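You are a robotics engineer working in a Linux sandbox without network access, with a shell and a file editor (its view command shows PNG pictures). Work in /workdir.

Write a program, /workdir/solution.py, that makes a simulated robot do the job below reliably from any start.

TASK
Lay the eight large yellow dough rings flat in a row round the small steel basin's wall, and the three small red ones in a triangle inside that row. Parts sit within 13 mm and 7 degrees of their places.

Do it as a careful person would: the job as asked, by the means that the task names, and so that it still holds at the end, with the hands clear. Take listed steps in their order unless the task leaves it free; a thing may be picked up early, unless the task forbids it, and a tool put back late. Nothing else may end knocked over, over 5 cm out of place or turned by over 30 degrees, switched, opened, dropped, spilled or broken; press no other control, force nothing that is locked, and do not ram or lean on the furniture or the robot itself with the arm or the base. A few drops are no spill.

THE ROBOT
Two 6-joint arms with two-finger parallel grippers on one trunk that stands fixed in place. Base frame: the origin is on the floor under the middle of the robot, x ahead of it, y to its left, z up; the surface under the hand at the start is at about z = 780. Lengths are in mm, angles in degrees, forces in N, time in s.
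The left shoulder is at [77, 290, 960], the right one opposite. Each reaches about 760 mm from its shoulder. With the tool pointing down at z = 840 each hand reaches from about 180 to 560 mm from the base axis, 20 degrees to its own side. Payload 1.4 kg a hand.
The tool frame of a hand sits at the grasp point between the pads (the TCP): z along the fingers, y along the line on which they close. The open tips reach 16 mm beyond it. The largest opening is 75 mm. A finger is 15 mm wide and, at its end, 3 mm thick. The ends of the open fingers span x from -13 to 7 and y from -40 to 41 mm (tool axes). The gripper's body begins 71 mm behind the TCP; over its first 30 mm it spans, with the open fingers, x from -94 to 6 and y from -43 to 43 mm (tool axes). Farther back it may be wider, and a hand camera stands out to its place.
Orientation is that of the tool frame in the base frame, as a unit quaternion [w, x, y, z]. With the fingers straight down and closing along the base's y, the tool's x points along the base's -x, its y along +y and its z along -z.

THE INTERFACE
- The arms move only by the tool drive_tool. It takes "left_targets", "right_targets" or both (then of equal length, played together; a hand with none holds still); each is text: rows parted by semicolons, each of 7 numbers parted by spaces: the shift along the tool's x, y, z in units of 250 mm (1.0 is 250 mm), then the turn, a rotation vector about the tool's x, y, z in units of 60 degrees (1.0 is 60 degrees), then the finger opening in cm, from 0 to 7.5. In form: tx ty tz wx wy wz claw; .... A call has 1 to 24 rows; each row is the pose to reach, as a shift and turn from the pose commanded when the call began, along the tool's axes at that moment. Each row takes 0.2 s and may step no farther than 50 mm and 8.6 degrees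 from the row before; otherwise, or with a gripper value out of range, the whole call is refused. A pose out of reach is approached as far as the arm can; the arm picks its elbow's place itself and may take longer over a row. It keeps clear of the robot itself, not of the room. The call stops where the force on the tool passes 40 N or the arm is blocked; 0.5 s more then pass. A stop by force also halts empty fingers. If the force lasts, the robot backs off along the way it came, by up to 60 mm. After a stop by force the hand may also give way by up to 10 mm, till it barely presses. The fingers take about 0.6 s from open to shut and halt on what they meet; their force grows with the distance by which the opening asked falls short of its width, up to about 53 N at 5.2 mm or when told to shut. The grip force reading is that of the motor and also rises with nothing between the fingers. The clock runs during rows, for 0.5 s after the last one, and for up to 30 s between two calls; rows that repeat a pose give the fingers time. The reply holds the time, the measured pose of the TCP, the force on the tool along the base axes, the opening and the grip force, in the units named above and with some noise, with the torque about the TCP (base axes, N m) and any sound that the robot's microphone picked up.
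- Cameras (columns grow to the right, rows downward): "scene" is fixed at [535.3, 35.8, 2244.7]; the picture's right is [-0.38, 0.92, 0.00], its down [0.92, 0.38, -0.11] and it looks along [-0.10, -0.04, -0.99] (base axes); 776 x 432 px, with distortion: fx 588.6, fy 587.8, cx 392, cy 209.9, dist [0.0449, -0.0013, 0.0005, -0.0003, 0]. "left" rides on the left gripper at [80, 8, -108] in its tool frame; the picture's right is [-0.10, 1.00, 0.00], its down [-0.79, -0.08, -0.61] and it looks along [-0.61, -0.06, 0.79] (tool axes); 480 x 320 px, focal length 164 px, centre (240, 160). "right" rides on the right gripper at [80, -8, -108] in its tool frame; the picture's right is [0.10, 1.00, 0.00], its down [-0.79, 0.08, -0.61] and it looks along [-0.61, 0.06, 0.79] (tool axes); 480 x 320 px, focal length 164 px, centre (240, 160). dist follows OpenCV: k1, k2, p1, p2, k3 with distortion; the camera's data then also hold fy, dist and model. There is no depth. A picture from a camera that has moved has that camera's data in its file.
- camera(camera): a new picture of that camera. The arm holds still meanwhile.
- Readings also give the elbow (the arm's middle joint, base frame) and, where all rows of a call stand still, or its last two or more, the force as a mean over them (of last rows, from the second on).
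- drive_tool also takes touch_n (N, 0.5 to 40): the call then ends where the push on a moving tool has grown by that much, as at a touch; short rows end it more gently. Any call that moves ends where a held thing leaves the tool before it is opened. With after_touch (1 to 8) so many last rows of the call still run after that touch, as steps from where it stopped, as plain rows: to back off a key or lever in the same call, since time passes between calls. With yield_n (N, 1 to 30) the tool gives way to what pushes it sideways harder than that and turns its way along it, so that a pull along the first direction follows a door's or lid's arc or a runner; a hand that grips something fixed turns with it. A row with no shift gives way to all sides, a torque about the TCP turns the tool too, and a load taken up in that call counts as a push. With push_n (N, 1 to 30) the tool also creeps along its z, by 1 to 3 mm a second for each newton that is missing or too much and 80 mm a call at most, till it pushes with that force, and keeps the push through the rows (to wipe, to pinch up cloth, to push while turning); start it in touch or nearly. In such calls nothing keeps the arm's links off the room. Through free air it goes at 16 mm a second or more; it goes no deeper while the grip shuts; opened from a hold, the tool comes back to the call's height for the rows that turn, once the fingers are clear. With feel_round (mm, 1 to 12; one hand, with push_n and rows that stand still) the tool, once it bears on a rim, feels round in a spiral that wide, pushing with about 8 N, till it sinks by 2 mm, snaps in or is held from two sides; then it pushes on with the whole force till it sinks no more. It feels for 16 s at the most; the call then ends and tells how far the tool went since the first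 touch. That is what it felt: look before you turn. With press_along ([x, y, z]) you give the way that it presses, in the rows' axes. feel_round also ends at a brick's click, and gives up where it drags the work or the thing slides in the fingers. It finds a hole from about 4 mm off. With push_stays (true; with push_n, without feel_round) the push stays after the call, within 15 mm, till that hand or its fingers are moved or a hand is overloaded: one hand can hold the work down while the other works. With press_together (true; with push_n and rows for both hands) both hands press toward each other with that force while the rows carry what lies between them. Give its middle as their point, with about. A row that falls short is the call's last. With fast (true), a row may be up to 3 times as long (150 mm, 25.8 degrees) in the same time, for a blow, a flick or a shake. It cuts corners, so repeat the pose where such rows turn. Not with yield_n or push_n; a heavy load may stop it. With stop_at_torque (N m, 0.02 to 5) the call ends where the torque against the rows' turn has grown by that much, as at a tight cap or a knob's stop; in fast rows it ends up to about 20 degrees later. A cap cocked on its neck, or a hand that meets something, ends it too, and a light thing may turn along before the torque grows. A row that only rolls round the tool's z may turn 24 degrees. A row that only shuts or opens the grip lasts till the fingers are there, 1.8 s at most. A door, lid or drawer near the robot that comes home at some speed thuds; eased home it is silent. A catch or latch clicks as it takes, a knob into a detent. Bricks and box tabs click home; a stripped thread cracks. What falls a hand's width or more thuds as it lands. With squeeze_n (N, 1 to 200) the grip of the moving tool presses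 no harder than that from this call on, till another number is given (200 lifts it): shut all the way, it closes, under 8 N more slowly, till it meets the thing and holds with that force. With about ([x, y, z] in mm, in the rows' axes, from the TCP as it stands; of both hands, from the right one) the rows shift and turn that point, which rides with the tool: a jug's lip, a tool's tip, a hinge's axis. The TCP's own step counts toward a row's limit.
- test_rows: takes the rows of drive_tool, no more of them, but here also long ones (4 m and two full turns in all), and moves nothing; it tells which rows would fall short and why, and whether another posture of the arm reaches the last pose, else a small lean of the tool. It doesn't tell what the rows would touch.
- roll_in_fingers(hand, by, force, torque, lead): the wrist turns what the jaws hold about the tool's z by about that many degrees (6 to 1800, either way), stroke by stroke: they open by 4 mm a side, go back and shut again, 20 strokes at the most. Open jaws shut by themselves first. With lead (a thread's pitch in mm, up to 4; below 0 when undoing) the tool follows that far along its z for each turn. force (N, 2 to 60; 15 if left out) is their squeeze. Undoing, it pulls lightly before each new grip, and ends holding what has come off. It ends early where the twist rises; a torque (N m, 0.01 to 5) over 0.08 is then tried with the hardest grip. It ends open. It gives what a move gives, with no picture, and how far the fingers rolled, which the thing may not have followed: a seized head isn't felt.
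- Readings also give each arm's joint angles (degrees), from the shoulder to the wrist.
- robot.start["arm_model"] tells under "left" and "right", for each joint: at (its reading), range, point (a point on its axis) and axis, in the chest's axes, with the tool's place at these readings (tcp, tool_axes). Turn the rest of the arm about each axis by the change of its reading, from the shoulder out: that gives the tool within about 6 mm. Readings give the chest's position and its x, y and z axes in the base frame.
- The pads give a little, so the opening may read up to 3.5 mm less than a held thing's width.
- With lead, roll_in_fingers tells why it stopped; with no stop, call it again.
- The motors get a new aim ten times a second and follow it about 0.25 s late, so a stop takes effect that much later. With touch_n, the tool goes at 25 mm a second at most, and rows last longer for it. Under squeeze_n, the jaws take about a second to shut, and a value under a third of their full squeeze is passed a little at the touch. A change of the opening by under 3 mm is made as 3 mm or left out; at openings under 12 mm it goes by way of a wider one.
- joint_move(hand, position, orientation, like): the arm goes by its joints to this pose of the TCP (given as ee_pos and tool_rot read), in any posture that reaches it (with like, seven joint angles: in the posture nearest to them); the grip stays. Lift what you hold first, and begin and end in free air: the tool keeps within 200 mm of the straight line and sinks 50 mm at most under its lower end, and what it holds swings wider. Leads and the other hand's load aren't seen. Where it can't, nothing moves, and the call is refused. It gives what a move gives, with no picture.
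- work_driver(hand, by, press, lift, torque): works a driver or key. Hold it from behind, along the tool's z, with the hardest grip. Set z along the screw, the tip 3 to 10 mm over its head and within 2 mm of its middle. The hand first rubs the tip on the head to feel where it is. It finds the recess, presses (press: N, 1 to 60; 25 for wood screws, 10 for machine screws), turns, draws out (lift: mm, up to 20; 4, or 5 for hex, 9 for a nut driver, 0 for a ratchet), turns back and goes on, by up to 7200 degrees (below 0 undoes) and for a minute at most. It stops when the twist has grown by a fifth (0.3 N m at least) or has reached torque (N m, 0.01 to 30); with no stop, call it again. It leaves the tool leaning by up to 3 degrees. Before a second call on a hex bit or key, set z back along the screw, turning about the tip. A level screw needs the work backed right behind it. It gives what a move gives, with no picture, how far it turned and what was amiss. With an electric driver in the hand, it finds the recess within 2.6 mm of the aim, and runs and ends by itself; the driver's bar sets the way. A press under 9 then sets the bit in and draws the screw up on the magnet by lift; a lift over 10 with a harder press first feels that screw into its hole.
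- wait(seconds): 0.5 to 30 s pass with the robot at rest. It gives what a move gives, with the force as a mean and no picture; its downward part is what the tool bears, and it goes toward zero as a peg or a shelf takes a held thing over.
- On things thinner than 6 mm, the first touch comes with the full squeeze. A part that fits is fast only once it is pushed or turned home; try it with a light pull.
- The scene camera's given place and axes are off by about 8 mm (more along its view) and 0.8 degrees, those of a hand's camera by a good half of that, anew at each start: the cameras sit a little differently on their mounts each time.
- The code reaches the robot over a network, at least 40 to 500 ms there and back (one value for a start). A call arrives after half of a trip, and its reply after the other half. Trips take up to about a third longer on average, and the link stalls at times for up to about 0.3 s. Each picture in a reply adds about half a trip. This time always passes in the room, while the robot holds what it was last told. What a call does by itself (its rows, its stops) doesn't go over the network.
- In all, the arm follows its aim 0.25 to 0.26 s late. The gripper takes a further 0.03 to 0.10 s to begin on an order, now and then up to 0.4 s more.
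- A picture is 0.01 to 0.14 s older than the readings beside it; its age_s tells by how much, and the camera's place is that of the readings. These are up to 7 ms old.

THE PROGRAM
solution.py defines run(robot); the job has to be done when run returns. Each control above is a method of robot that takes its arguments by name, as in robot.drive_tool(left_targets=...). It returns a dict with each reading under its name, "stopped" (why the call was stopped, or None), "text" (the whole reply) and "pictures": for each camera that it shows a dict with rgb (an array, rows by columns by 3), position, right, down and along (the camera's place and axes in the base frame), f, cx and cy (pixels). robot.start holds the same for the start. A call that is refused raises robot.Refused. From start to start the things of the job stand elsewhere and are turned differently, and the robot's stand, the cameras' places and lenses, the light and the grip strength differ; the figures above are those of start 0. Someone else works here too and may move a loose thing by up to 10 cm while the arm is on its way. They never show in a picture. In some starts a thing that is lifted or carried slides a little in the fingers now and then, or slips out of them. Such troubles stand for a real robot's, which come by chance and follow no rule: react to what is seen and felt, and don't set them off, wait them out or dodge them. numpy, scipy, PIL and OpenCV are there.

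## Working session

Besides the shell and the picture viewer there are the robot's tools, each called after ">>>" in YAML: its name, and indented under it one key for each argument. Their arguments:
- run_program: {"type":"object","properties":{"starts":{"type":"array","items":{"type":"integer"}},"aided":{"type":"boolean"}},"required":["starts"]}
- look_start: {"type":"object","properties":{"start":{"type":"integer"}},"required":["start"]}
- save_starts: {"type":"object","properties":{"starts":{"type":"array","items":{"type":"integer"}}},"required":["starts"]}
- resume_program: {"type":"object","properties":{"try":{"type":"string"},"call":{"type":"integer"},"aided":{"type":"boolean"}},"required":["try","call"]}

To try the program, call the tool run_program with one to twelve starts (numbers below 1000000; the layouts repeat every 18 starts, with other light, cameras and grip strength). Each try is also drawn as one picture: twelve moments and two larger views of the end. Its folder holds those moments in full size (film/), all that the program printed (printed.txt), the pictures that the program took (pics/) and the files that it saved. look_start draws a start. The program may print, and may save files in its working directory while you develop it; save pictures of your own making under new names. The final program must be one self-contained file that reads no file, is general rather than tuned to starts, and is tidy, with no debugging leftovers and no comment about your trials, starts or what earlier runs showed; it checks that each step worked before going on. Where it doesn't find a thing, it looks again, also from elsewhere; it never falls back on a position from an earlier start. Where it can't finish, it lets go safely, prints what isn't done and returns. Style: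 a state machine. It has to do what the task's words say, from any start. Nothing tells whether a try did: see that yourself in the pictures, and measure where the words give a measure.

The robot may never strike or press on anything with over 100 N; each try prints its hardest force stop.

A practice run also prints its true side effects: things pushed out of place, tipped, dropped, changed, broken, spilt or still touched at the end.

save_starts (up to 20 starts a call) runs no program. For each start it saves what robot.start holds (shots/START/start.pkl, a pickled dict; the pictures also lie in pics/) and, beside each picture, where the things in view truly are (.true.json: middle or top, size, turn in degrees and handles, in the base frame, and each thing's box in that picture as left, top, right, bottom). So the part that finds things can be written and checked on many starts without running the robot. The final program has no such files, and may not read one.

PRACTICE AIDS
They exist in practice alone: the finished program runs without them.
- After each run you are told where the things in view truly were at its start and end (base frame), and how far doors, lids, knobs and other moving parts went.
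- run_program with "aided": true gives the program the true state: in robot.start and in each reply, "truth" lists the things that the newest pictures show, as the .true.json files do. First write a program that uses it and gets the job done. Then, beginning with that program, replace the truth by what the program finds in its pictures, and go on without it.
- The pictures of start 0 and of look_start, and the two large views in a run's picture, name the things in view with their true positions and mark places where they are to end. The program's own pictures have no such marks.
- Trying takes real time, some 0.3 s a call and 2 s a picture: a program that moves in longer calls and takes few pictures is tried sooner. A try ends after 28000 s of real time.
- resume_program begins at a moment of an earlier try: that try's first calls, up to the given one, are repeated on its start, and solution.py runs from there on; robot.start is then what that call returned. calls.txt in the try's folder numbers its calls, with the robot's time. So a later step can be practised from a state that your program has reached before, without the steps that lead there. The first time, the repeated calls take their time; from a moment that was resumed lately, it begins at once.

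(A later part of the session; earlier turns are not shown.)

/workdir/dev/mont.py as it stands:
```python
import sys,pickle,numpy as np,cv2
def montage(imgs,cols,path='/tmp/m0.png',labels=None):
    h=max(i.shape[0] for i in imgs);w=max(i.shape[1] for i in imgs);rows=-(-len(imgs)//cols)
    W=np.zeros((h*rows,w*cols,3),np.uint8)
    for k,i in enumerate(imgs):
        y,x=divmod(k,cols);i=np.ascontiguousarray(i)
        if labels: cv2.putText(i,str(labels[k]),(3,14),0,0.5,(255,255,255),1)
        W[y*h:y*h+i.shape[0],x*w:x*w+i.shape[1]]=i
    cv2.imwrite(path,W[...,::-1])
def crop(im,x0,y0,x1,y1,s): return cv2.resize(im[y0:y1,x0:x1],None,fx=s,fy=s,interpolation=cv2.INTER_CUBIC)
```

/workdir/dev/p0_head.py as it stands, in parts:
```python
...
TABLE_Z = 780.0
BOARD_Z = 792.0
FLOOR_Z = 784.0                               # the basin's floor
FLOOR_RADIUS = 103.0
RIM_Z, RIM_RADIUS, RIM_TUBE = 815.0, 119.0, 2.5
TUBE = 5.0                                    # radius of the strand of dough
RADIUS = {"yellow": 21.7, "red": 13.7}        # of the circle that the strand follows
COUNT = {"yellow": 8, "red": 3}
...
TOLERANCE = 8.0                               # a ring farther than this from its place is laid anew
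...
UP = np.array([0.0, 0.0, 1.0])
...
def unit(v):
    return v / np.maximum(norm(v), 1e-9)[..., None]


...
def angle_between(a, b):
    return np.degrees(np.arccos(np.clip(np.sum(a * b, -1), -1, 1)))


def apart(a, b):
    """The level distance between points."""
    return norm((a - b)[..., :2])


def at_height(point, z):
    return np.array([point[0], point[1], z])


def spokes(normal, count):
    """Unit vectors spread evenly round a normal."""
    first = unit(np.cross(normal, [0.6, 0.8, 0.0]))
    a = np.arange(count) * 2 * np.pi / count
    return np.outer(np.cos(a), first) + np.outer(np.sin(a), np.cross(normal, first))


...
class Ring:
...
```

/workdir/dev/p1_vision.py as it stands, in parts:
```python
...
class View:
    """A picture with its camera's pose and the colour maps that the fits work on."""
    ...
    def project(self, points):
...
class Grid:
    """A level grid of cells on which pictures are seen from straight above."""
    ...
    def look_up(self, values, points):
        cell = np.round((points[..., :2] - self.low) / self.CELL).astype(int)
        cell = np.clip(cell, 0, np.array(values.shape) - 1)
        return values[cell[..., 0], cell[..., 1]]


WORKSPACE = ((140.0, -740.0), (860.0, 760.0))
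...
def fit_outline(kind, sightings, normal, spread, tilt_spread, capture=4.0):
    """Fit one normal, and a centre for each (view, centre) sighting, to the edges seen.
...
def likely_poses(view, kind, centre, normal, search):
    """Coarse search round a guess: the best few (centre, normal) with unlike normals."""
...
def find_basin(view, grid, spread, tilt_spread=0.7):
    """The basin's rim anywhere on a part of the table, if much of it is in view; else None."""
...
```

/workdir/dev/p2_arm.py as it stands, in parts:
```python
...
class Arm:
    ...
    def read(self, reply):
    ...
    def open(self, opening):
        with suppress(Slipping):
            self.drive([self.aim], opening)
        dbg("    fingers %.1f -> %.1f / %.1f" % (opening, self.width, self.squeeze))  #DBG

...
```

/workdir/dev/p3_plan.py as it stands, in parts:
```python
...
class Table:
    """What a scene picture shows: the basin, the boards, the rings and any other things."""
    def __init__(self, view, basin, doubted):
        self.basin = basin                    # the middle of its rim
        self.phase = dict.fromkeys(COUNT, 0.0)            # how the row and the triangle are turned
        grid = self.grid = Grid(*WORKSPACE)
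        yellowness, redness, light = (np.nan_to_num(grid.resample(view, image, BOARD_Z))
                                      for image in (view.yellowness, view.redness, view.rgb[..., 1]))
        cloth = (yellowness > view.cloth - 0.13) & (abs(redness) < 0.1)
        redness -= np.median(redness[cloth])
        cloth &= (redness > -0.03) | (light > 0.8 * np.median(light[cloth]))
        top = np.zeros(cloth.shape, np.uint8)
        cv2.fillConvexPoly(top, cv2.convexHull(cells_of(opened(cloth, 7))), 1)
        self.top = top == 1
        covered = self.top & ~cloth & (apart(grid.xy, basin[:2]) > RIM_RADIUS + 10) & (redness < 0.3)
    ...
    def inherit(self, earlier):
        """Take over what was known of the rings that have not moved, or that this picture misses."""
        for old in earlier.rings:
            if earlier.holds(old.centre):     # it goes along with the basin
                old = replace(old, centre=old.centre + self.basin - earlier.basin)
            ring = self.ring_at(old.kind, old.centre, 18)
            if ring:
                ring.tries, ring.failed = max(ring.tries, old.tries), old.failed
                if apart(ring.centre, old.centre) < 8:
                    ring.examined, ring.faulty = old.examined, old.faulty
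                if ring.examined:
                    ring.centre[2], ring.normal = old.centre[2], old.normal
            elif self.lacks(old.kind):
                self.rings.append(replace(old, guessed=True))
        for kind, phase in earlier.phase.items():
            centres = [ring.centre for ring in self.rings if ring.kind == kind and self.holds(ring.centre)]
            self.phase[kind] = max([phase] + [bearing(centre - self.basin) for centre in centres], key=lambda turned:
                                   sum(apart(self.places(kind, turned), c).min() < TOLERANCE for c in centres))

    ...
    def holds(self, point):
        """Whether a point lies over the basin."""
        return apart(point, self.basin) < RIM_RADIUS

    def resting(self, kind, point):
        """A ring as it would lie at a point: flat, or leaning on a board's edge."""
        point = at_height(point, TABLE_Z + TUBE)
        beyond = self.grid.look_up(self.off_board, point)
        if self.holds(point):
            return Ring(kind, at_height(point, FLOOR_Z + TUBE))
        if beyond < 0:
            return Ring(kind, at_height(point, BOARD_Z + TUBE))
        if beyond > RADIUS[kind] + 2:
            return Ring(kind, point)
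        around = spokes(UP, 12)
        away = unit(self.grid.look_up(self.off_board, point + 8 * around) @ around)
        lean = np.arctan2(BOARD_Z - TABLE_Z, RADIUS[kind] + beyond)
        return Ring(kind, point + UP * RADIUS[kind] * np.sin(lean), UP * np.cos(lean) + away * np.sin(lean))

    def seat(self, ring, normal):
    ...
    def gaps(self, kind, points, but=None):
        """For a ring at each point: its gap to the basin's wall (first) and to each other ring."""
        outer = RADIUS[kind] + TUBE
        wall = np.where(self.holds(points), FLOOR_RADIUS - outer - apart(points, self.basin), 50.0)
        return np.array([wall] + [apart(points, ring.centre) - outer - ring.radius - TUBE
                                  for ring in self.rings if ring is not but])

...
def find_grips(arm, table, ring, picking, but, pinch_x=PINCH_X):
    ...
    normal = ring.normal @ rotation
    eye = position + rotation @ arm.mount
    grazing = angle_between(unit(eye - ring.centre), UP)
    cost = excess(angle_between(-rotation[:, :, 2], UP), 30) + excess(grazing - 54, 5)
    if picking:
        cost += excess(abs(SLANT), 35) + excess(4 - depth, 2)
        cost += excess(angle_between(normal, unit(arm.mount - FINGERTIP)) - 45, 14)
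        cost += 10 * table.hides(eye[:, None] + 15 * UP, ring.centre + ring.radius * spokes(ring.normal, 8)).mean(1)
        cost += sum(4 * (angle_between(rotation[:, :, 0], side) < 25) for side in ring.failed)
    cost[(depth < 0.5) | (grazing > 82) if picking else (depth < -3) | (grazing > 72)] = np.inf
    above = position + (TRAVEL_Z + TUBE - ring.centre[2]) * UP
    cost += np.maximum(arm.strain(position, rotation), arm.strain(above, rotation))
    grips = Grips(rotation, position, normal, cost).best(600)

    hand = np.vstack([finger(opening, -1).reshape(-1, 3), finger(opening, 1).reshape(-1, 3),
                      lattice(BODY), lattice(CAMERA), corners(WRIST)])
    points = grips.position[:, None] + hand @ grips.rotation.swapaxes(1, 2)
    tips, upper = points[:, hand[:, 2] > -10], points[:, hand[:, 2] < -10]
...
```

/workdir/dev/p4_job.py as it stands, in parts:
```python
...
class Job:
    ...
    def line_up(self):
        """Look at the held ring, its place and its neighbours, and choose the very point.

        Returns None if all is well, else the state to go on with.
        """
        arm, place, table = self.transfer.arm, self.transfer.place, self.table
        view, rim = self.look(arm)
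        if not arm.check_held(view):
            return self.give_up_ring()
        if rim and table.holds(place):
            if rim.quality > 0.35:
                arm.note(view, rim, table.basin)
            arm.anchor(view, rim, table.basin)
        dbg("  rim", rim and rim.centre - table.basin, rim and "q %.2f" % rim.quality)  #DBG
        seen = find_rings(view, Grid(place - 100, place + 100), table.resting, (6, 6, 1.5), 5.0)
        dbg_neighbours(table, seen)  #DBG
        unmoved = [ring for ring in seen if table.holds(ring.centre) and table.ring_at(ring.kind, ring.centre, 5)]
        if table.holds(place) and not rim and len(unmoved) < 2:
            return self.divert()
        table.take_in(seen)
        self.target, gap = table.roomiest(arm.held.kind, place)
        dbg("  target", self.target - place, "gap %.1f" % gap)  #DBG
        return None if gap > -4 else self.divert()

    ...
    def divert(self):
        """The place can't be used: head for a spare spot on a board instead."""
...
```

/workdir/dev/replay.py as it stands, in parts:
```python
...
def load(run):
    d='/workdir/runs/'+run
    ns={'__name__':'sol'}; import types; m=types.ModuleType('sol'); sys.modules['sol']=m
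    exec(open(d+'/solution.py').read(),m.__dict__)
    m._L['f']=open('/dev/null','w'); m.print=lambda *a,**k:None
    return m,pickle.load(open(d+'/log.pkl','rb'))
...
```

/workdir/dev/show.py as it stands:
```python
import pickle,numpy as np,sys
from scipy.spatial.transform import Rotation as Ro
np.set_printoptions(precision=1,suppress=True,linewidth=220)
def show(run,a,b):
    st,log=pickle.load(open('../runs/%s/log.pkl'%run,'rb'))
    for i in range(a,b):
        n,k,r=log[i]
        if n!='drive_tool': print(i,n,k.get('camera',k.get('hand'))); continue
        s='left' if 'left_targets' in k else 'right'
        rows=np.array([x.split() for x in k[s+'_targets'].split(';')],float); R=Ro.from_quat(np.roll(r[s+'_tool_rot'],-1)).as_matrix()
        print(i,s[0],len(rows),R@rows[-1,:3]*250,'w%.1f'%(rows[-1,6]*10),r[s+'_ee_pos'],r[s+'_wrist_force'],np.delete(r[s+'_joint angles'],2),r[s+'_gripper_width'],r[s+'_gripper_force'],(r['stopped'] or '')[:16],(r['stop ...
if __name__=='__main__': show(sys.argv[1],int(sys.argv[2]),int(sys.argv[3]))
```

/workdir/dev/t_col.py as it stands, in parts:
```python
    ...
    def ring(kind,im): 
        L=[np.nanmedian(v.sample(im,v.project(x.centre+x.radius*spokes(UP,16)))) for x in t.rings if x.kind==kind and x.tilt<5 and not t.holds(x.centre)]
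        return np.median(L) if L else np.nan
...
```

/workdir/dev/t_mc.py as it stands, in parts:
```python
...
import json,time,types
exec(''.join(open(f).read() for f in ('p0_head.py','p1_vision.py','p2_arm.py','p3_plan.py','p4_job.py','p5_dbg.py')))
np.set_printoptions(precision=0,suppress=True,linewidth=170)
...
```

```bash
cd /workdir/dev; python show.py 048_start710 536 543 | cut -c1-250; python show.py 048_start710 553 560 | cut -c1-250; cd ../runs; echo; sed -n '286,335p' 048_start701/dbg.txt | cut -c1-230
```

```text
536 r 6 [ -1.1  -4.8 -12.6] w53.4 [405.1, -337.0, 820.8] [0.3, -0.2, 1.8] [ -3.1  30.2 103.3  43.2  89.6 -26.5] 53.8 0.2   []
537 camera right
538 r 3 [0.4 6.6 0.1] w53.4 [403.5, -333.1, 818.2] [0.4, -0.9, 0.8] [ -2.5  30.2 104.   42.5  89.6 -26.3] 53.8 0.0   []
539 r 10 [  0.7   1.2 -17.6] w53.4 [405.8, -332.7, 807.8] [-0.5, -0.4, -0.2] [ -2.4  31.9 104.   40.9  89.5 -26.1] 53.8 0.2 stopped in row 9  the force on the tool ch []
540 r 1 [0. 0. 0.] w40.9 [405.5, -333.1, 808.3] [0.1, -1.1, -0.1] [ -2.5  31.8 104.   41.   89.5 -26.1] 40.9 0.1 stopped in row 1  the force on the tool pa ['stops so far: 1, the hardest at 40 N']
541 r 6 [ 4.5 -0.1 64.6] w40.9 [407.1, -332.3, 861.3] [-0.2, 0.4, -2.5] [ -2.4  26.7  98.5  51.4  89.5 -26.1] 40.9 0.1   ['stops so far: 1, the hardest at 40 N']
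542 r 13 [-59.4  51.  153.8] w40.9 [322.4, -309.2, 1009.0] [0.2, 1.0, -1.5] [-2.1  7.9 89.6 82.6 90.1  0.4] 40.9 0.0   ['stops so far: 1, the hardest at 40 N']
553 r 3 [ 0.5 -0.   0.2] w53.4 [405.8, -335.9, 820.1] [-0.2, 0.6, 0.6] [ -2.9  30.5 102.9  43.4  89.6 -26.5] 53.8 0.1   ['stops so far: 1, the hardest at 40 N']
554 r 10 [ -0.1   0.3 -17.7] w53.4 [406.7, -335.3, 807.7] [-0.5, 0.2, 1.5] [ -2.9  32.  103.9  40.9  89.5 -26.4] 53.8 0.1 stopped in row 9  the force on the tool ch ['stops so far: 1, the hardest at 40 N']
555 r 1 [0. 0. 0.] w40.9 [406.2, -334.9, 808.2] [0.6, -1.4, 0.7] [ -2.9  31.9 103.8  41.1  89.4 -26.4] 40.6 0.0   ['stops so far: 1, the hardest at 40 N']
556 r 1 [0. 0. 0.] w38.5 [406.1, -335.3, 808.0] [-0.6, 0.8, 0.2] [ -2.9  31.9 103.8  41.1  89.3 -26.4] 37.8 0.8   ['stops so far: 1, the hardest at 40 N']
557 r 1 [0. 0. 0.] w35.7 [406.2, -335.3, 808.0] [1.9, -0.8, 0.3] [ -2.9  31.9 103.9  41.   89.4 -26.4] 35.0 1.3   ['stops so far: 1, the hardest at 40 N']
558 r 6 [ 3.8 -0.4 66.4] w35.0 [405.8, -335.1, 859.7] [0.3, 1.4, -1.8] [ -2.9  26.4  99.3  50.7  89.4 -26.4] 35.0 1.2   ['stops so far: 1, the hardest at 40 N']
559 camera right

INJECT drop part 1.00 [355.5 -61.9 867.2] r 92
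  drop wrist [ -9.1  -6.2 -16.8] closing vs radial -72 back vs inward 18 ring tilt 0 clear wall 8.7 rings 6.7
  held [-1.  0. 12.] [-10.   0.] -> NONE sq 0.0 w 50.4 exp tilt 1 true d [24.1 -4.5 46.8] tilt 45
  rim [ 1.8 -2.6 -1.7] q 0.62
  near [-1.5  3.6  0.3] q0.8
  target [-0.5  0.   0. ] gap 1.3
== LAY t=527 call=268
  low 26 miss [ 3.1 -0.4  7.6]
  held [-1.  0. 12.] [-10.   0.] -> NONE sq 0.1 w 50.4 exp tilt 2 true d [19.4 -5.4 15.5] tilt 45
  rim [ 0.  -0.2 -1.1] q 0.55
  target [-0.5  0.   0. ] gap 1.3
  low 13 miss [ 3.7 -1.5  8.7]
  held [-1.  0. 12.] [-10.   0.] -> NONE sq 0.0 w 50.4 exp tilt 2 true d [18.2 -5.8  3.3] tilt 45
  rim [ 0.1 -0.5 -0.8] q 0.46
  target [-0.5  0.   0. ] gap 1.3
  laid [6.2 0.1 6.7] True bend 43
    fingers 57.4 -> 57.2 / 0.0
== SURVEY t=542 call=277
  LAYERR yellow basin [ 12.2  -1.7 -17.4] tilt 45 basin moved 0.0
  table [ 357.6 -154. ] 11 placed 6 phase {'yellow': 0, 'red': 0} basin err [1.3 1.3] TRUE r91.1/a93/z804.0/t45 r76.4/a-136/z789.0/t0 r75.0/a45/z789.0/t0 r75.0/a-46/z789.0/t0 r76.1/a-92/z789.0/t0 r77.0/a-1/z789.0/t0
   in basin r76.9/a-136 r74.0/a-47 r75.8/a-93 r74.4/a-1 r72.5/a45 r75.0/a90
== DECIDE t=548 call=280
  slide ('right', array([-126.1,   88.3,    3. ]), array([ 59. , -41.3,   0. ]))
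INJECT slide
== SLIDE t=548 call=280
    fingers 60.0 -> 60.1 / 0.1
  rim [ 0.7 -4.2 -1.3]
== SURVEY t=575 call=289
  table [ 393.1 -178. ] 11 placed 6 phase {'yellow': 0, 'red': 0} basin err [1.1 0.9] TRUE r91.2/a94/z804.0/t45 r77.1/a-136/z789.0/t0 r75.0/a45/z789.0/t0 r75.7/a-47/z789.0/t0 r76.1/a-92/z789.0/t0 r76.0/a-2/z789.0/t0
   in basin r74.0/a-47 r75.8/a-92 r76.9/a-136 r72.9/a46 r74.6/a-1 r75.0/a90
== DECIDE t=582 call=292
== INSPECT t=582 call=292
== SURVEY t=605 call=299
  table [ 393.1 -178. ] 10 placed 5 phase {'yellow': 0, 'red': 0} basin err [1.1 0.9] TRUE r91.2/a94/z804.0/t45 r77.1/a-136/z789.0/t0 r75.0/a45/z789.0/t0 r75.7/a-47/z789.0/t0 r76.1/a-92/z789.0/t0 r76.0/a-2/z789.0/t0
   in basin r74.0/a-47 r75.8/a-92 r76.9/a-136 r72.9/a46 r74.6/a-1
== DECIDE t=613 call=302
  transfer left yellow [357.4 209.5 797. ] tilt 0 -> [ 393.1 -103.   789. ]  cost 1.0 slant -10 wrist [-9.6 -4.3 -4.9] tries 0
== APPROACH t=613 call=302
    fingers 69.4 -> 69.5 / 0.0
  hover d [ 0.9  4.1 -2.7] tilt 2 dir 167 q 0.93 guess tilt 0 dir 0 true d [-0.2 -0.3  0. ] tilt 0
== GRASP t=626 call=306
  low 26 miss [ 0.7  1.3 -0.2] d [ 0.  -0.3 -0.8] tilt 1 dir -177 q 0.92 guess tilt 0 dir 0 true d [-0.2 -0.3  0. ] tilt 0
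  low 13 miss [-0.2  1.9 -1.4] d [ 0.4 -0.1 -0.8] tilt 1 dir 168 q 0.91 guess tilt 0 dir 0 true d [-0.2 -0.3  0. ] tilt 0
  STOPPED drive_tool stopped in row 8 (left hand): the force on the tool changed by as much as was asked; the c
    stop at 2.4
  down [ 0.2  1.  -2.4] True bend 55
    fingers 55.9 -> 55.4 / 0.2
    fingers 53.3 -> 52.6 / 0.8
  STOPPED drive_tool stopped in row 1 (left hand): the held thing left the tool; the commanded pose is now the 
    fingers 50.5 -> 49.7 / 0.6
```

```bash
cd /workdir/dev; cat > t_lean.py <<'E'
"""t_lean.py RUN x y calls...: why the scene fit does or does not find a ring near x y"""
from rec import *
run=sys.argv[1]; p=np.array([float(sys.argv[2]),float(sys.argv[3]),789.])
st,log=pickle.load(open('/workdir/runs/%s/log.pkl'%run,'rb')); ims=[]
for c in map(int,sys.argv[4:]):
    while not (log[c][0]=='camera' and log[c][1]['camera']=='scene'): c+=1
    r=log[c][2]; pic=r['pictures']['scene']; v=View(pic); rim=find_basin(v,Grid(*WORKSPACE),(30,30,1.5))
    t=Table(v,at_height(rim.centre,RIM_Z),[]); T=r['truth']; T=T.get('things',T) if isinstance(T,dict) else T
    b=[np.array(x['centre']) for x in T if 'small steel' in x['name']][0]; off=at_height(t.basin-b,0)
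    x=max([x for x in T if 'dough ring' in x['name'] and apart(np.array(x['centre']),p)<70],key=lambda x:x['centre'][2]); q=np.array(x['centre'])+off
    print(c,'true',q,x['tilt'],'r %.0f'%apart(q,t.basin),'have',[(k.centre) for k in t.rings if apart(k.centre,q)<40])
    g=t.resting('yellow',q)
    for cen,n in likely_poses(v,'yellow',g.centre,g.normal,7.5):
        cs,nn,ql,sn=fit_outline('yellow',[(v,cen)],n,(30,30,1.5),6.0); print('   ',cs[0],'tilt %.0f q %.2f seen %.2f'%(angle_between(nn,UP),ql[0],sn[0]))
    u,w=np.int32(v.project(q)); win=np.s_[max(w-40,0):w+40,max(u-40,0):u+40]
    for im in (pic['rgb'],np.uint8(255*np.dstack([v.maps['red'],v.maps['yellow'],v.maps['steel']]))): ims.append(cv2.resize(im[win],None,fx=4,fy=4,interpolation=cv2.INTER_NEAREST))
pickle.dump(ims,open('/tmp/ims_%s.pkl'%run,'wb'))
E
export OMP_NUM_THREADS=1; python t_lean.py 048_start701 355 -62 277 289; grep -n "== SURVEY" ../runs/048_start703/dbg.txt | tail -22 | tr '\n' ' '; echo;  grep -n "== SURVEY" ../runs/048_start709/dbg.txt | tail -22| tr '\n' ' '
```

```text
279 true [352.6 -63.  804. ] 45 r 91 have []
    [347.4 -66.  789. ] tilt 45 q 0.78 seen 1.00
    [347.3 -65.9 788.9] tilt 56 q 0.73 seen 1.00
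291 true [387.1 -87.  804. ] 45 r 91 have []
    [383.  -90.1 788.9] tilt 46 q 0.73 seen 1.00
    [383.1 -89.9 788.9] tilt 58 q 0.68 seen 1.00
1:== SURVEY t=0 call=0 39:== SURVEY t=134 call=71 47:== SURVEY t=164 call=82 79:== SURVEY t=218 call=114 120:== SURVEY t=268 call=143 160:== SURVEY t=318 call=172 170:== SURVEY t=350 call=184 208:== SURVEY t=396 call=212 234:== SURVEY t=444 call=239 270:== SURVEY t=504 call=272 309:== SURVEY t=565 call=302 359:== SURVEY t=624 call=337 400:== SURVEY t=675 call=365 457:== SURVEY t=743 call=406 505:== SURVEY t=801 call=441 556:== SURVEY t=860 call=475 594:== SURVEY t=921 call=508 642:== SURVEY t=1007 call=557 690:== SURVEY t=1094 call=606 738:== SURVEY t=1182 call=656 
26:== SURVEY t=130 call=52 62:== SURVEY t=184 call=80 97:== SURVEY t=250 call=111 134:== SURVEY t=304 call=139 160:== SURVEY t=360 call=167 199:== SURVEY t=420 call=197 238:== SURVEY t=476 call=226 271:== SURVEY t=530 call=256 308:== SURVEY t=585 call=285 315:== SURVEY t=616 call=295 359:== SURVEY t=688 call=329 402:== SURVEY t=746 call=360 413:== SURVEY t=774 call=370 456:== SURVEY t=852 call=403 466:== SURVEY t=877 call=412 507:== SURVEY t=942 call=446 547:== SURVEY t=1002 call=476 587:== SURVEY t=1063 call=507 661:== SURVEY t=1170 call=553 671:== SURVEY t=1199 call=563 747:== SURVEY t=1304 call=607 757:== SURVEY t=1333 call=617 
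```

```bash
cd /workdir/runs; sed -n '256,420p' 048_start703/dbg.txt | grep -v "fingers\|in basin\|STOPPED\|stop at" | cut -c1-170 | head -120
```

```text
INJECT drop part 1.00 [ 503.9 -158.8  859.8] r 117
  drop wrist [-3.4  4.3 37.1] closing vs radial 60 back vs inward 30 ring tilt 0 clear wall 5.9 rings 5.8
  held [-1.   0.  11.5] [-5.  0.] -> NONE sq 0.1 w 49.9 exp tilt 0 true d [-33.6 -37.   61.3] tilt 0
  rim [ 0.2  2.  -1.8] q 0.35
  target [-3.  -0.5  0. ] gap 0.7
== LAY t=491 call=264
  low 26 miss [-1.4 -0.5 -3. ]
  held [-1.   0.  11.5] [-5.  0.] -> NONE sq 0.0 w 49.9 exp tilt 1 true d [ 44.2 -23.9   2.5] tilt 72
  rim None None
  near [-0.6 -3.2 -0.1] q0.7
== CARRY t=496 call=267
  drop wrist [-34.4   2.8   2.9] closing vs radial 46 back vs inward 136 ring tilt 30 clear wall 30.0 rings 33.7
  held [-1.   0.  11.5] [-5.  0.] -> NONE sq 0.0 w 49.9 exp tilt 30 true d [-12.8 -54.5  87.2] tilt 0
== SURVEY t=504 call=272
  table [506.9 -41.1] 10 placed 3 phase {'yellow': 0, 'red': 0} basin err [-0.3 -1.1] TRUE r73.7/a48/z789.0/t0 r75.2/a-49/z789.0/t0 r75.0/a-1/z789.0/t0
== DECIDE t=511 call=275
  transfer left yellow [581.6 240.7 797. ] tilt 0 -> [458.9  -5.1 789. ] RELAY cost 6.8 slant 0 wrist [ -1.5   0.1 107.1] tries 0
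== APPROACH t=511 call=275
  hover d [-1.7  2.8 -2.7] tilt 2 dir 6 q 0.91 guess tilt 0 dir 0 true d [-0.2 -0.1  0. ] tilt 0
== GRASP t=526 call=279
  low 26 miss [-1.4 -0.3 -2.1] d [-0.5 -0.3  0.6] tilt 2 dir 27 q 0.90 guess tilt 0 dir 0 true d [-0.2 -0.1  0. ] tilt 0
  low 13 miss [-0.2  0.2 -1.6] d [-0.   0.2  0.4] tilt 2 dir 27 q 0.89 guess tilt 0 dir 0 true d [-0.2 -0.1  0. ] tilt 0
  down [ 0.1 -0.9 -0.6] True bend 34
  held [-1.  0. 11.] [0. 0.] -> d [ 2.2  0.2 -1.4] [-1.9 -0.3] q 0.89 sq 1.7 w 49.3 exp tilt 0 true d [ 3.  -1.1 -0.2] tilt 1
== CARRY t=539 call=290
  drop wrist [ -1.5   0.1 -91.1] closing vs radial -11 back vs inward 101 ring tilt 0 clear wall 11.6 rings 54.7
  held [-1.  0. 11.] [0. 0.] -> d [ 2.  -0.2 -1. ] [-0.9  0.3] q 0.87 sq 1.7 w 49.3 exp tilt 1 true d [ 6.3 -1.2  2.1] tilt 1
  rim [-2.8 -3.4  0.4] q 0.37
  near [-0.5 -1.3 -0.9] q0.9 [-0.7 -2.2 -0.1] q0.7
  target [0. 0. 0.] gap 16.3
== LAY t=554 call=294
  low 26 miss [-1.8  1.5 -1.5]
  held [-1.  0. 11.] [0. 0.] -> d [ 1.6 -0.2 -0.5] [-1.6 -1.2] q 0.82 sq 1.8 w 49.3 exp tilt 0 true d [ 2.8 -0.4  0.3] tilt 1
  rim [-1.7  0.2 -1.6] q 0.26
  near [-1.  -1.  -0.4] q0.9 [-0.3 -2.6 -0.2] q0.7
  target [0. 0. 0.] gap 16.3
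  low 13 miss [-0.   1.   0.6]
  held [-1.  0. 11.] [0. 0.] -> d [ 1.4 -0.2  0. ] [-0.8 -1.3] q 0.81 sq 1.9 w 49.3 exp tilt 0 true d [ 1.6 -1.6  1.2] tilt 1
  rim [-0.1 -1.1 -0.2] q 0.20
  near [ 0.2 -0.9 -0.3] q0.9 [-0.6 -1.3 -0. ] q0.7
  target [0. 0. 0.] gap 16.3
  laid [-0.9  2.   1.5] True bend 40
== SURVEY t=565 call=302
  LAYERR yellow basin [ 0.3 -3.6  0. ] tilt 0 basin moved 0.1
  table [506.9 -41.1] 10 placed 3 phase {'yellow': 0, 'red': 0} basin err [-0.4 -1. ] TRUE r73.7/a48/z789.0/t0 r74.5/a-50/z789.0/t0 r75.0/a-1/z789.0/t0 r63.6/a143/z789.0/
== DECIDE t=574 call=306
  transfer right yellow [457.2  -2.9 789. ] tilt 0 -> [ 506.9 -116.1  789. ]  cost 0.8 slant -5 wrist [ -2.1  -2.9 -57. ] tries 1
== APPROACH t=574 call=306
  hover d [-0.4 -0.1 -0.5] tilt 4 dir -17 q 0.85 guess tilt 0 dir 0 true d [-0.4  0.7  0. ] tilt 0
== GRASP t=587 call=310
  low 26 miss [0.3 0.5 0.9] d [ 0.7 -0.4 -0.5] tilt 3 dir -7 q 0.76 guess tilt 0 dir 0 true d [-0.4  0.7  0. ] tilt 0
  low 13 miss [-2.3 -1.2 -1.2] d [ 0.1  0.3 -0.8] tilt 2 dir 36 q 0.82 guess tilt 0 dir 0 true d [-0.4  0.7  0. ] tilt 0
  down [ 0.  -0.9 -1.7] True bend 38
  held [-1.   0.  11.5] [-5.  0.] -> d [ 1.5  0.5 -3.1] [-2.7 -0.4] q 0.91 sq 1.1 w 49.0 exp tilt 0 true d [-0.4  1.   0.1] tilt 0
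== CARRY t=600 call=321
  drop wrist [-3.4  4.4 37. ] closing vs radial 60 back vs inward 30 ring tilt 0 clear wall 5.9 rings 5.3
  held [-1.   0.  11.5] [-5.  0.] -> d [-0.2  0.7 -1.3] [-0.3  2.7] q 0.83 sq 0.7 w 49.0 exp tilt 0 true d [-0.6  0.9 -1.2] tilt 1
  rim [ 0.6  1.6 -1.5] q 0.34
  target [-3.5 -0.5  0. ] gap 0.7
== LAY t=606 call=324
  low 26 miss [ 0.2  0.5 -1. ]
  held [-1.   0.  11.5] [-5.  0.] -> d [-0.5  0.7 -0.2] [-1.2  0.6] q 0.76 sq 1.5 w 49.0 exp tilt 0 true d [-2.   1.3 -0.9] tilt 1
  rim None None
  near [-1.6 -4.6 -0. ] q0.8
== CARRY t=610 call=327
  drop wrist [-34.4   2.9   3. ] closing vs radial 46 back vs inward 136 ring tilt 30 clear wall 28.9 rings 33.4
  held [-1.   0.  11.5] [-5.  0.] -> d [ 1.5  0.3 -2.9] [-4.   0.3] q 0.86 sq 1.1 w 49.0 exp tilt 30 true d [4.  0.1 0.4] tilt 29
  rim [ 6.5  5.  -0.2] q 0.26
  near [ 7.   8.9 -0.4] q0.7
  target [0. 0. 0.] gap 34.8
== LAY t=614 call=329
  low 26 miss [-2.   0.8 -1.1]
  held [-1.   0.  11.5] [-5.  0.] -> d [ 1.6  0.3 -3.5] [-3.  -0.1] q 0.88 sq 1.2 w 49.0 exp tilt 30 true d [ 2.6 -0.5  0.5] tilt 28
  rim [ 6.4  4.7 -0.3] q 0.27
  near [5.8 7.3 0.3] q0.9
  target [0. 0. 0.] gap 33.4
  low 13 miss [ 1.1 -2.9  0.2]
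  held [-1.   0.  11.5] [-5.  0.] -> d [ 1.4  0.3 -3.3] [-2.7 -0. ] q 0.87 sq 1.1 w 49.0 exp tilt 29 true d [ 3.1 -1.1  0.6] tilt 28
  rim [ 5.4  5.  -0.4] q 0.27
  target [0. 0. 0.] gap 33.4
  laid [-0.1 -1.3  2.5] True bend 28
== SURVEY t=624 call=337
  LAYERR yellow board [ 1.  -0.8 -0.7] tilt 0 basin moved 0.0
  table [506.9 -41. ] 10 placed 3 phase {'yellow': 0, 'red': 0} basin err [-0.3 -1. ] TRUE r73.7/a48/z789.0/t0 r74.5/a-50/z789.0/t0 r75.0/a-1/z789.0/t0
== DECIDE t=632 call=340
  transfer left yellow [582.2 327.1 797. ] tilt 0 -> [458.9  -5.  789. ] RELAY cost 6.8 slant 0 wrist [ -1.5   0.1 -97.2] tries 0
== APPROACH t=632 call=340
  hover d [-1.3 -1.9 -0.2] tilt 3 dir -65 q 0.94 guess tilt 0 dir 0 true d [-0.6 -0.3  0. ] tilt 0
== GRASP t=646 call=344
  low 26 miss [-2.3 -3.2  1.7] d [ 0.1  0.  -0.6] tilt 2 dir -74 q 0.95 guess tilt 0 dir 0 true d [-0.6 -0.3  0. ] tilt 0
  low 13 miss [-0.8 -0.7 -1.8] d [ 0.3 -0.4 -0.1] tilt 2 dir -60 q 0.92 guess tilt 0 dir 0 true d [-0.6 -0.3  0. ] tilt 0
  down [ 0.3 -1.6 -0.3] True bend 38
  held [-1.  0. 11.] [0. 0.] -> d [ 0.3  0.2 -0.2] [-1.8  1.2] q 0.88 sq 1.5 w 49.6 exp tilt 1 true d [ 2.8 -0.7 -0. ] tilt 1
== CARRY t=659 call=355
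  drop wrist [ -1.5   0.1 -91.2] closing vs radial -11 back vs inward 101 ring tilt 0 clear wall 11.9 rings 53.7
  held [-1.  0. 11.] [0. 0.] -> d [ 0.8  0.2 -0.8] [-1.5  0.5] q 0.88 sq 1.5 w 49.6 exp tilt 1 true d [ 4.4 -0.6  1. ] tilt 0
  rim [-3.6 -2.8 -0.6] q 0.36
  near [-0.6 -0.5  0.1] q0.9 [ 0.4 -2.  -0.5] q0.8
  target [0. 0. 0.] gap 16.3
== LAY t=664 call=357
  low 26 miss [-1.  -0.6  0.3]
  held [-1.  0. 11.] [0. 0.] -> d [ 0.8  0.2 -1.1] [-2.2  1.4] q 0.83 sq 1.1 w 49.6 exp tilt 0 true d [ 0.6 -1.   1.8] tilt 1
  rim [-0.4 -0.4 -0.5] q 0.26
  near [-0.8 -0.7 -0.3] q0.9 [ 0.7 -2.3 -0. ] q0.7
  target [0. 0. 0.] gap 16.3
  low 13 miss [-0.   1.6 -1.3]
  held [-1.  0. 11.] [0. 0.] -> d [ 0.5  0.2 -0.4] [-0.6  2. ] q 0.81 sq 1.5 w 49.6 exp tilt 0 true d [ 0.7 -1.5  1.9] tilt 1
  rim [-0.4 -0.7  0.1] q 0.17
  near [ 0.1 -1.3 -0.1] q0.9 [ 0.4 -1.1  0.1] q0.7
  target [0. 0. 0.] gap 16.3
  laid [0.6 2.3 2.1] True bend 40
== SURVEY t=675 call=365
  LAYERR yellow basin [ 1.  -2.9  0. ] tilt 0 basin moved 0.0
  table [506.9 -41.1] 10 placed 3 phase {'yellow': 0, 'red': 0} basin err [-0.4 -1. ] TRUE r73.7/a48/z789.0/t0 r74.5/a-50/z789.0/t0 r75.0/a-1/z789.0/t0 r62.8/a143/z789.0/
== DECIDE t=684 call=369
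  transfer right yellow [457.6  -2.7 789. ] tilt 0 -> [ 506.9 -116.1  789. ]  cost 0.8 slant -5 wrist [ -2.1  -2.8 -57. ] tries 1
== APPROACH t=684 call=369
  hover d [ 1.2 -0.1 -2.9] tilt 3 dir 61 q 0.86 guess tilt 0 dir 0 true d [0.1 0.5 0. ] tilt 0
== GRASP t=697 call=373
  low 26 miss [ 0.2  1.2 -1.4] d [ 0.5 -0.3 -1.4] tilt 1 dir 90 q 0.86 guess tilt 0 dir 0 true d [0.1 0.5 0. ] tilt 0
```

```bash
cd /workdir/dev; export OMP_NUM_THREADS=1; python t_lean.py 048_start703 487 -170 272 ; python t_lean.py 048_start709 456 25 256;  python t_lean.py 048_start701 355 -62 277; python - <<'E'
from mont import *
import pickle
ims=[]
for r in ('048_start701','048_start703','048_start709'): ims+=pickle.load(open('/tmp/ims_%s.pkl'%r,'rb'))
st,log=pickle.load(open('/workdir/runs/048_start703/log.pkl','rb'))
for c in range(321,328):
    if log[c][0]=='camera': print(c); ims.append(cv2.resize(log[c][2]['pictures'][log[c][1]['camera']]['rgb'][:, 80:400],(320,320)))
montage(ims,4)
E
sed -n '262,420p' ../runs/048_start709/dbg.txt | grep -v "fingers\|in basin\|STOPPED\|stop at" | cut -c1-170 | head -24;  grep -n "search\|== SEARCH\|slide" ../runs/048_start709/dbg.txt | grep -v near | head -30
```

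```text
274 true [ 501.9 -170.1  806. ] 72 r 129 have []
258 true [470.2  17.8 804. ] 62 r 132 have []
    [468.3   8.7 785. ] tilt 29 q 0.24 seen 0.90
    [473.   13.1 785. ] tilt 45 q 0.24 seen 0.94
    [473.8  27.8 785. ] tilt 44 q 0.24 seen 0.88
279 true [352.6 -63.  804. ] 45 r 91 have []
    [347.4 -66.  789. ] tilt 45 q 0.78 seen 1.00
    [347.3 -65.9 788.9] tilt 56 q 0.73 seen 1.00
323
325
INJECT drop part 0.88 [475.9  20.8 860.9] r 135
  drop wrist [-18.7  -2.8 -19.6] closing vs radial -60 back vs inward 30 ring tilt 5 clear wall 8.9 rings 9.2
  held [-1. -0. 12.] [-10.   0.] -> NONE sq 0.1 w 49.9 exp tilt 5 true d [-25.7  34.1  70.7] tilt 0
  rim [ 3.5 -7.2  1.2] q 0.58
  target [-2.5  0.5  0. ] gap 0.8
== LAY t=521 call=251
  low 26 miss [ 0.8  0.6 -1.4]
  held [-1. -0. 12.] [-10.   0.] -> NONE sq 0.0 w 49.9 exp tilt 5 true d [-34.6  31.8  39.9] tilt 0
== SURVEY t=530 call=256
  table [ 479.2 -114.2] 10 placed 4 phase {'yellow': 0, 'red': 0} basin err [-0.4  0.9] TRUE r76.4/a-44/z789.0/t0 r76.0/a0/z789.0/t0 r71.5/a48/z789.0/t0 r76.0/a-88/z789.0
== DECIDE t=536 call=259
  transfer left yellow [447. 193. 797.] tilt 0 -> [479.2 -39.2 789. ]  cost 0.6 slant -10 wrist [-12.3   8.4  37.5] tries 0
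== APPROACH t=536 call=259
  hover d [ 0.9  1.1 -3.7] tilt 2 dir -92 q 0.88 guess tilt 0 dir 0 true d [-0.5 -0.5  0. ] tilt 0
== GRASP t=549 call=263
  low 26 miss [ 0.2 -1.1 -0.6] d [-0.5  0.6 -1.3] tilt 2 dir -102 q 0.88 guess tilt 0 dir 0 true d [-0.5 -0.5  0. ] tilt 0
  low 13 miss [-1.4 -0.1 -0.6] d [-0.4  0.1 -0.6] tilt 2 dir -111 q 0.85 guess tilt 0 dir 0 true d [-0.5 -0.5  0. ] tilt 0
  down [-2.4 -0.9 -3.5] True bend 70
  held [-1. -0. 12.] [-10.   0.] -> d [ 3.  -0.3  0.3] [-0.5 -2.2] q 0.88 sq 1.5 w 49.5 exp tilt 1 true d [ 4.1 -1.3 -0.3] tilt 0
== CARRY t=564 call=274
  drop wrist [-18.8  -2.7 -19.5] closing vs radial -60 back vs inward 30 ring tilt 5 clear wall 8.3 rings 9.7
  held [-1. -0. 12.] [-10.   0.] -> d [ 3.5 -0.3 -1. ] [0.9 0.1] q 0.84 sq 1.6 w 49.5 exp tilt 5 true d [10.5  0.1  0.4] tilt 4
  rim [ 2.9 -7.6  1.3] q 0.57
  near NEW[  6.8  -7.  -17.9] q0.5
417:== SEARCH t=784 call=374
427:  search yellow [487.5   2.7 785.9] q 0.53 
439:  search red [ 413.8 -530.4  781.2] q 0.86 
449:  search yellow [537.5  37.9 786.2] q 0.76 
453:  search yellow [515.6 -32.8 786.2] q 0.55 
592:== SEARCH t=1070 call=510
597:  search yellow [ 519.5 -197.3  788.4] q 0.61 
604:  search yellow [474.8 -86.5 783.6] q 0.66 
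605:  search yellow [563.1 -32.5 789.2] q 0.65 
607:  search yellow [ 444.3 -197.1  791.5] q 0.52 
612:  search yellow [ 556.2 -147.8  788. ] q 0.53 
625:  search yellow [ 562.2 -149.4  786.9] q 0.58 
626:  search yellow [553.4 -79.9 787.2] q 0.51 
634:  search yellow [ 569.7 -142.2  787.4] q 0.51 
642:  search yellow [518.5 -30.8 784.8] q 0.57 
643:  search yellow [575.9 -77.4 790. ] q 0.54 
645:  search yellow [502.2  36.8 784.7] q 0.51 
652:  search yellow [ 472.2 -150.6  789.7] q 0.53 
655:  search yellow [465.6 -77.6 788.2] q 0.66 
658:  search yellow [471.7  10.7 799.2] q 0.76 
660:  search yellow [434.8 -96.7 784.8] q 0.51 
675:== SEARCH t=1209 call=567
680:  search yellow [539.3 -31.2 789.2] q 0.66 
683:  search yellow [495.7 -80.8 783.9] q 0.50 
688:  search yellow [ 450.  -195.8  791.1] q 0.56 
694:  search yellow [482.   38.1 794.6] q 0.57 
696:  search yellow [ 498.3 -155.9  794. ] q 0.56 
712:  search yellow [ 561.6 -147.8  787.4] q 0.63 
722:  search yellow [ 570.1 -149.4  784.7] q 0.62 
726:  search yellow [516.4  58.6 781.5] q 0.65 
```

View /tmp/m0.png

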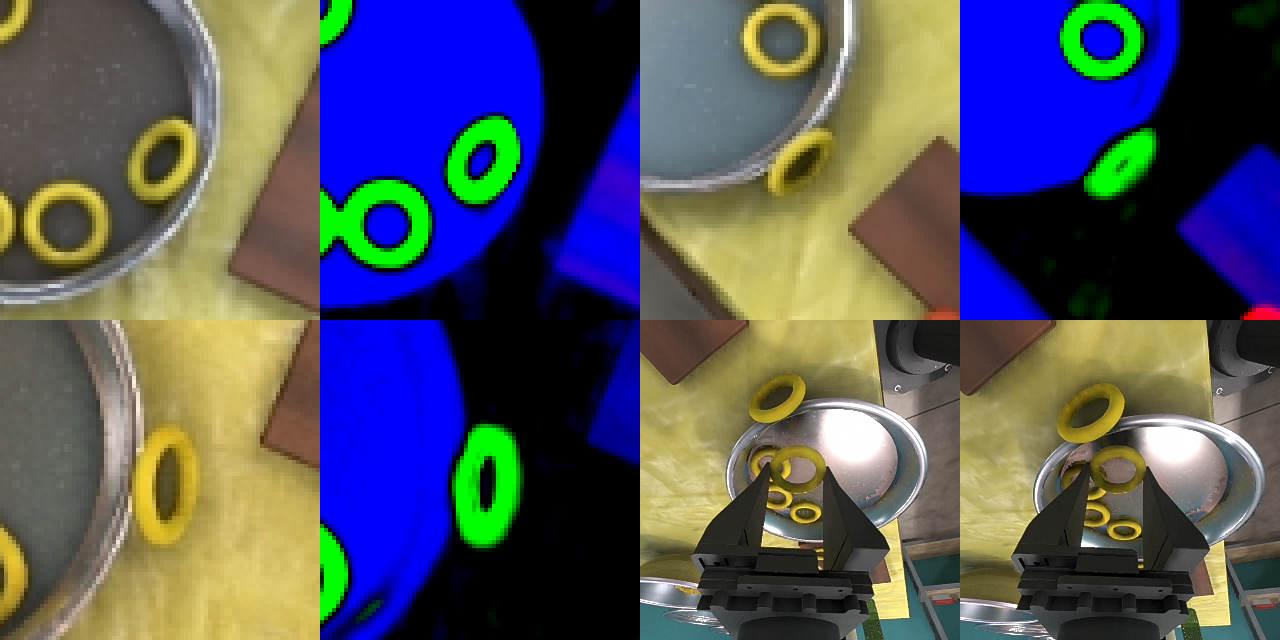

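```bash
cd /workdir/dev; python - <<'E'
def sub(f,a,b):
    s=open(f).read(); assert s.count(a)==1,(f,a,s.count(a)); open(f,'w').write(s.replace(a,b))
sub('p3_plan.py','''        """A ring as it would lie at a point: flat, or leaning on a board's edge."""
        point = at_height(point, TABLE_Z + TUBE)
        beyond = self.grid.look_up(self.off_board, point)
        if self.holds(point):
            return Ring(kind, at_height(point, FLOOR_Z + TUBE))
        if beyond < 0:
            return Ring(kind, at_height(point, BOARD_Z + TUBE))
        if beyond > RADIUS[kind] + 2:
            return Ring(kind, point)
        around = spokes(UP, 12)
        away = unit(self.grid.look_up(self.off_board, point + 8 * around) @ around)
        lean = np.arctan2(BOARD_Z - TABLE_Z, RADIUS[kind] + beyond)
        return Ring(kind, point + UP * RADIUS[kind] * np.sin(lean), UP * np.cos(lean) + away * np.sin(lean))
''','''        """A ring as it would lie at a point: flat, or leaning on the basin's wall or on a board's edge."""
        point, radius = at_height(point, RIM_Z), RADIUS[kind]
        beyond, distance = self.grid.look_up(self.off_board, point), apart(point, self.basin)
        base, lean, away = TABLE_Z, 0.0, unit(point - self.basin)
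        if self.holds(point):
            overlap = distance + radius + TUBE - FLOOR_RADIUS
            base, lean = FLOOR_Z, min(1.2 * overlap / radius, 1.2) * (overlap > TOLERANCE)
            away = -away
        elif beyond < 0:
            base = BOARD_Z
        elif distance < RIM_RADIUS + radius - 1:
            lean = np.arccos(max((distance - RIM_RADIUS - RIM_TUBE) / radius, 0.3))
        elif beyond < radius + 2:
            around = spokes(UP, 12)
            away = unit(self.grid.look_up(self.off_board, point + 8 * around) @ around)
            lean = np.arctan2(BOARD_Z - TABLE_Z, radius + beyond)
        return Ring(kind, at_height(point, base + TUBE + radius * np.sin(lean)), UP * np.cos(lean) + away * np.sin(lean))
''')
sub('p3_plan.py','''        outer = RADIUS[kind] + TUBE
        wall = np.where(self.holds(points), FLOOR_RADIUS - outer - apart(points, self.basin), 50.0)
''','''        outer, distance = RADIUS[kind] + TUBE, apart(points, self.basin)
        wall = np.where(self.holds(points), FLOOR_RADIUS - distance, distance - RIM_RADIUS - RIM_TUBE) - outer
''')
sub('p3_plan.py','''        self.phase = dict.fromkeys(COUNT, 0.0)            # how the row and the triangle are turned
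''','''        self.phase = dict.fromkeys(COUNT, 0.0)            # how the row and the triangle are turned
        self.balked = []                      # (place, the camera's side) where a ring could not be set down
''')
sub('p3_plan.py','''        for kind, phase in earlier.phase.items():
''','''        self.balked = earlier.balked
        for kind, phase in earlier.phase.items():
''')
sub('p3_plan.py','''        cost += sum(4 * (angle_between(rotation[:, :, 0], side) < 25) for side in ring.failed)
''','''    failed = ring.failed if picking else [side for place, side in table.balked if apart(place, ring.centre) < 15]
    cost += sum(4 * (angle_between(rotation[:, :, 0], side) < 25) for side in failed)
''')
sub('p4_job.py','''        if table.holds(place) and not rim and len(unmoved) < 2:
            return self.divert()
''','''        if table.holds(place) and not rim and not unmoved:
            table.balked.append((place, self.rotation[:, 0]))
            return self.divert()
''')
E
export OMP_NUM_THREADS=1; python t_lean.py 048_start703 487 -170 272 ; python t_lean.py 048_start709 456 25 256;  python t_lean.py 048_start701 355 -62 277 289; python t_lean.py 047_start262 491 -60 283; grep -n "slide\|INJECT" ../runs/048_start710/dbg.txt | cut -c1-150;  grep "  table" ../runs/048_start710/dbg.txt | cut -c1-25 | uniq | tr '\n' ' '; cat t_mc2.py
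```

```text
274 true [ 501.9 -170.1  806. ] 72 r 129 have [array([ 502.4, -169.8,  805.4])]
    [ 498.8 -170.1  814.8] tilt 107 q 0.63 seen 0.50
    [ 501.5 -170.2  805.3] tilt 76 q 0.87 seen 0.59
258 true [470.2  17.8 804. ] 62 r 132 have [array([470.8,  19. , 803.1])]
    [470.8  19.  802.7] tilt 65 q 0.92 seen 0.76
    [471.   11.4 812.7] tilt 90 q 0.43 seen 0.72
279 true [352.6 -63.  804. ] 45 r 91 have [array([350.4, -64.6, 803.7])]
    [350.4 -64.5 803.7] tilt 46 q 0.76 seen 1.00
291 true [387.1 -87.  804. ] 45 r 91 have [array([385.7, -88.5, 803.8])]
    [385.8 -88.4 803.7] tilt 47 q 0.72 seen 1.00
285 true [489.6 -45.2 804. ] 44 r 90 have [array([490. , -45.7, 803.2])]
    [490.  -45.7 803.6] tilt 45 q 0.90 seen 1.00
    [489.8 -45.5 803.5] tilt 44 q 0.80 seen 1.00
32:  slide ('right', array([-79.2, -21.2,   3. ]), array([-86.9, -23.3,   0. ]))
242:INJECT drop part 0.84 [ 498.3 -209.6  861.4] r 70
447:INJECT drop part 1.00 [439.3 -82.  862.2] r 84
474:  slide ('right', array([-52.7, -62.8,   3. ]), array([-45. , -53.6,   0. ]))
475:INJECT slide
706:  slide None
  table [ 559.3 -124.8] 1   table [ 559.3 -124.7] 1   table [ 501.  -139.5] 1   table [ 501.  -139.4] 1   table [ 500.9 -139.5] 1   table [ 500.9 -139.6] 1   table [ 500.9 -139.5] 1   table [ 500.9 -139.6] 1   table [ 500.9 -139.5] 1   table [ 500.9 -139.6] 1   table [ 500.9 -139.5] 1   table [ 474.3 -171. ] 1   table [ 472.1 -170.4] 1   table [ 472.2 -170.4] 1   table [ 472.1 -170.4] 1   table [ 472.2 -170.4] 1   table [ 472.  -170.4] 1 from t_mc import *
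rng=np.random.default_rng(int(sys.argv[1])); N=0; bad=0; hi=0
for s in map(int,sys.argv[2:]):
    st,t0,off=setup(s); job=Job(types.SimpleNamespace(start=st))
    for a in job.arms: a.shift=off.copy()
    for i in range(11):
      for rep in range(10):
        t=cp.copy(t0); t.rings=list(t0.rings); old=t.rings.pop(i)
        for _ in range(100):
            p=old.centre+rng.uniform(30,100)*heading(rng.uniform(0,360)); fl=p+old.width/2*spokes(UP,12)
            if t.grid.look_up(t.top,fl).all() and apart(p,t.basin)>110+old.width/2 and t.gaps(old.kind,p).min()>0 and not t.grid.look_up(ndimage.binary_erosion(t.others,iterations=12),fl).any(): break
        r=t.resting(old.kind,p); t.rings.append(r)
        c=min(find_grips(a,t,r,True,r).cost.min(initial=np.inf) for a in job.arms); N+=1
        if c>20:
            bad+=not np.isfinite(c); hi+=1
            print(s,r.kind,(r.centre-off),'tilt %.0f dir %.0f'%(r.tilt,bearing(r.normal)),'cost %.0f'%c,'basin %.0f'%apart(p,t.basin),'gap %.0f'%t.gaps(r.kind,p,r).min(),'reach %.0f'%farthest(job.arms,p[None]),flush=True)
print(N,bad,hi)
```

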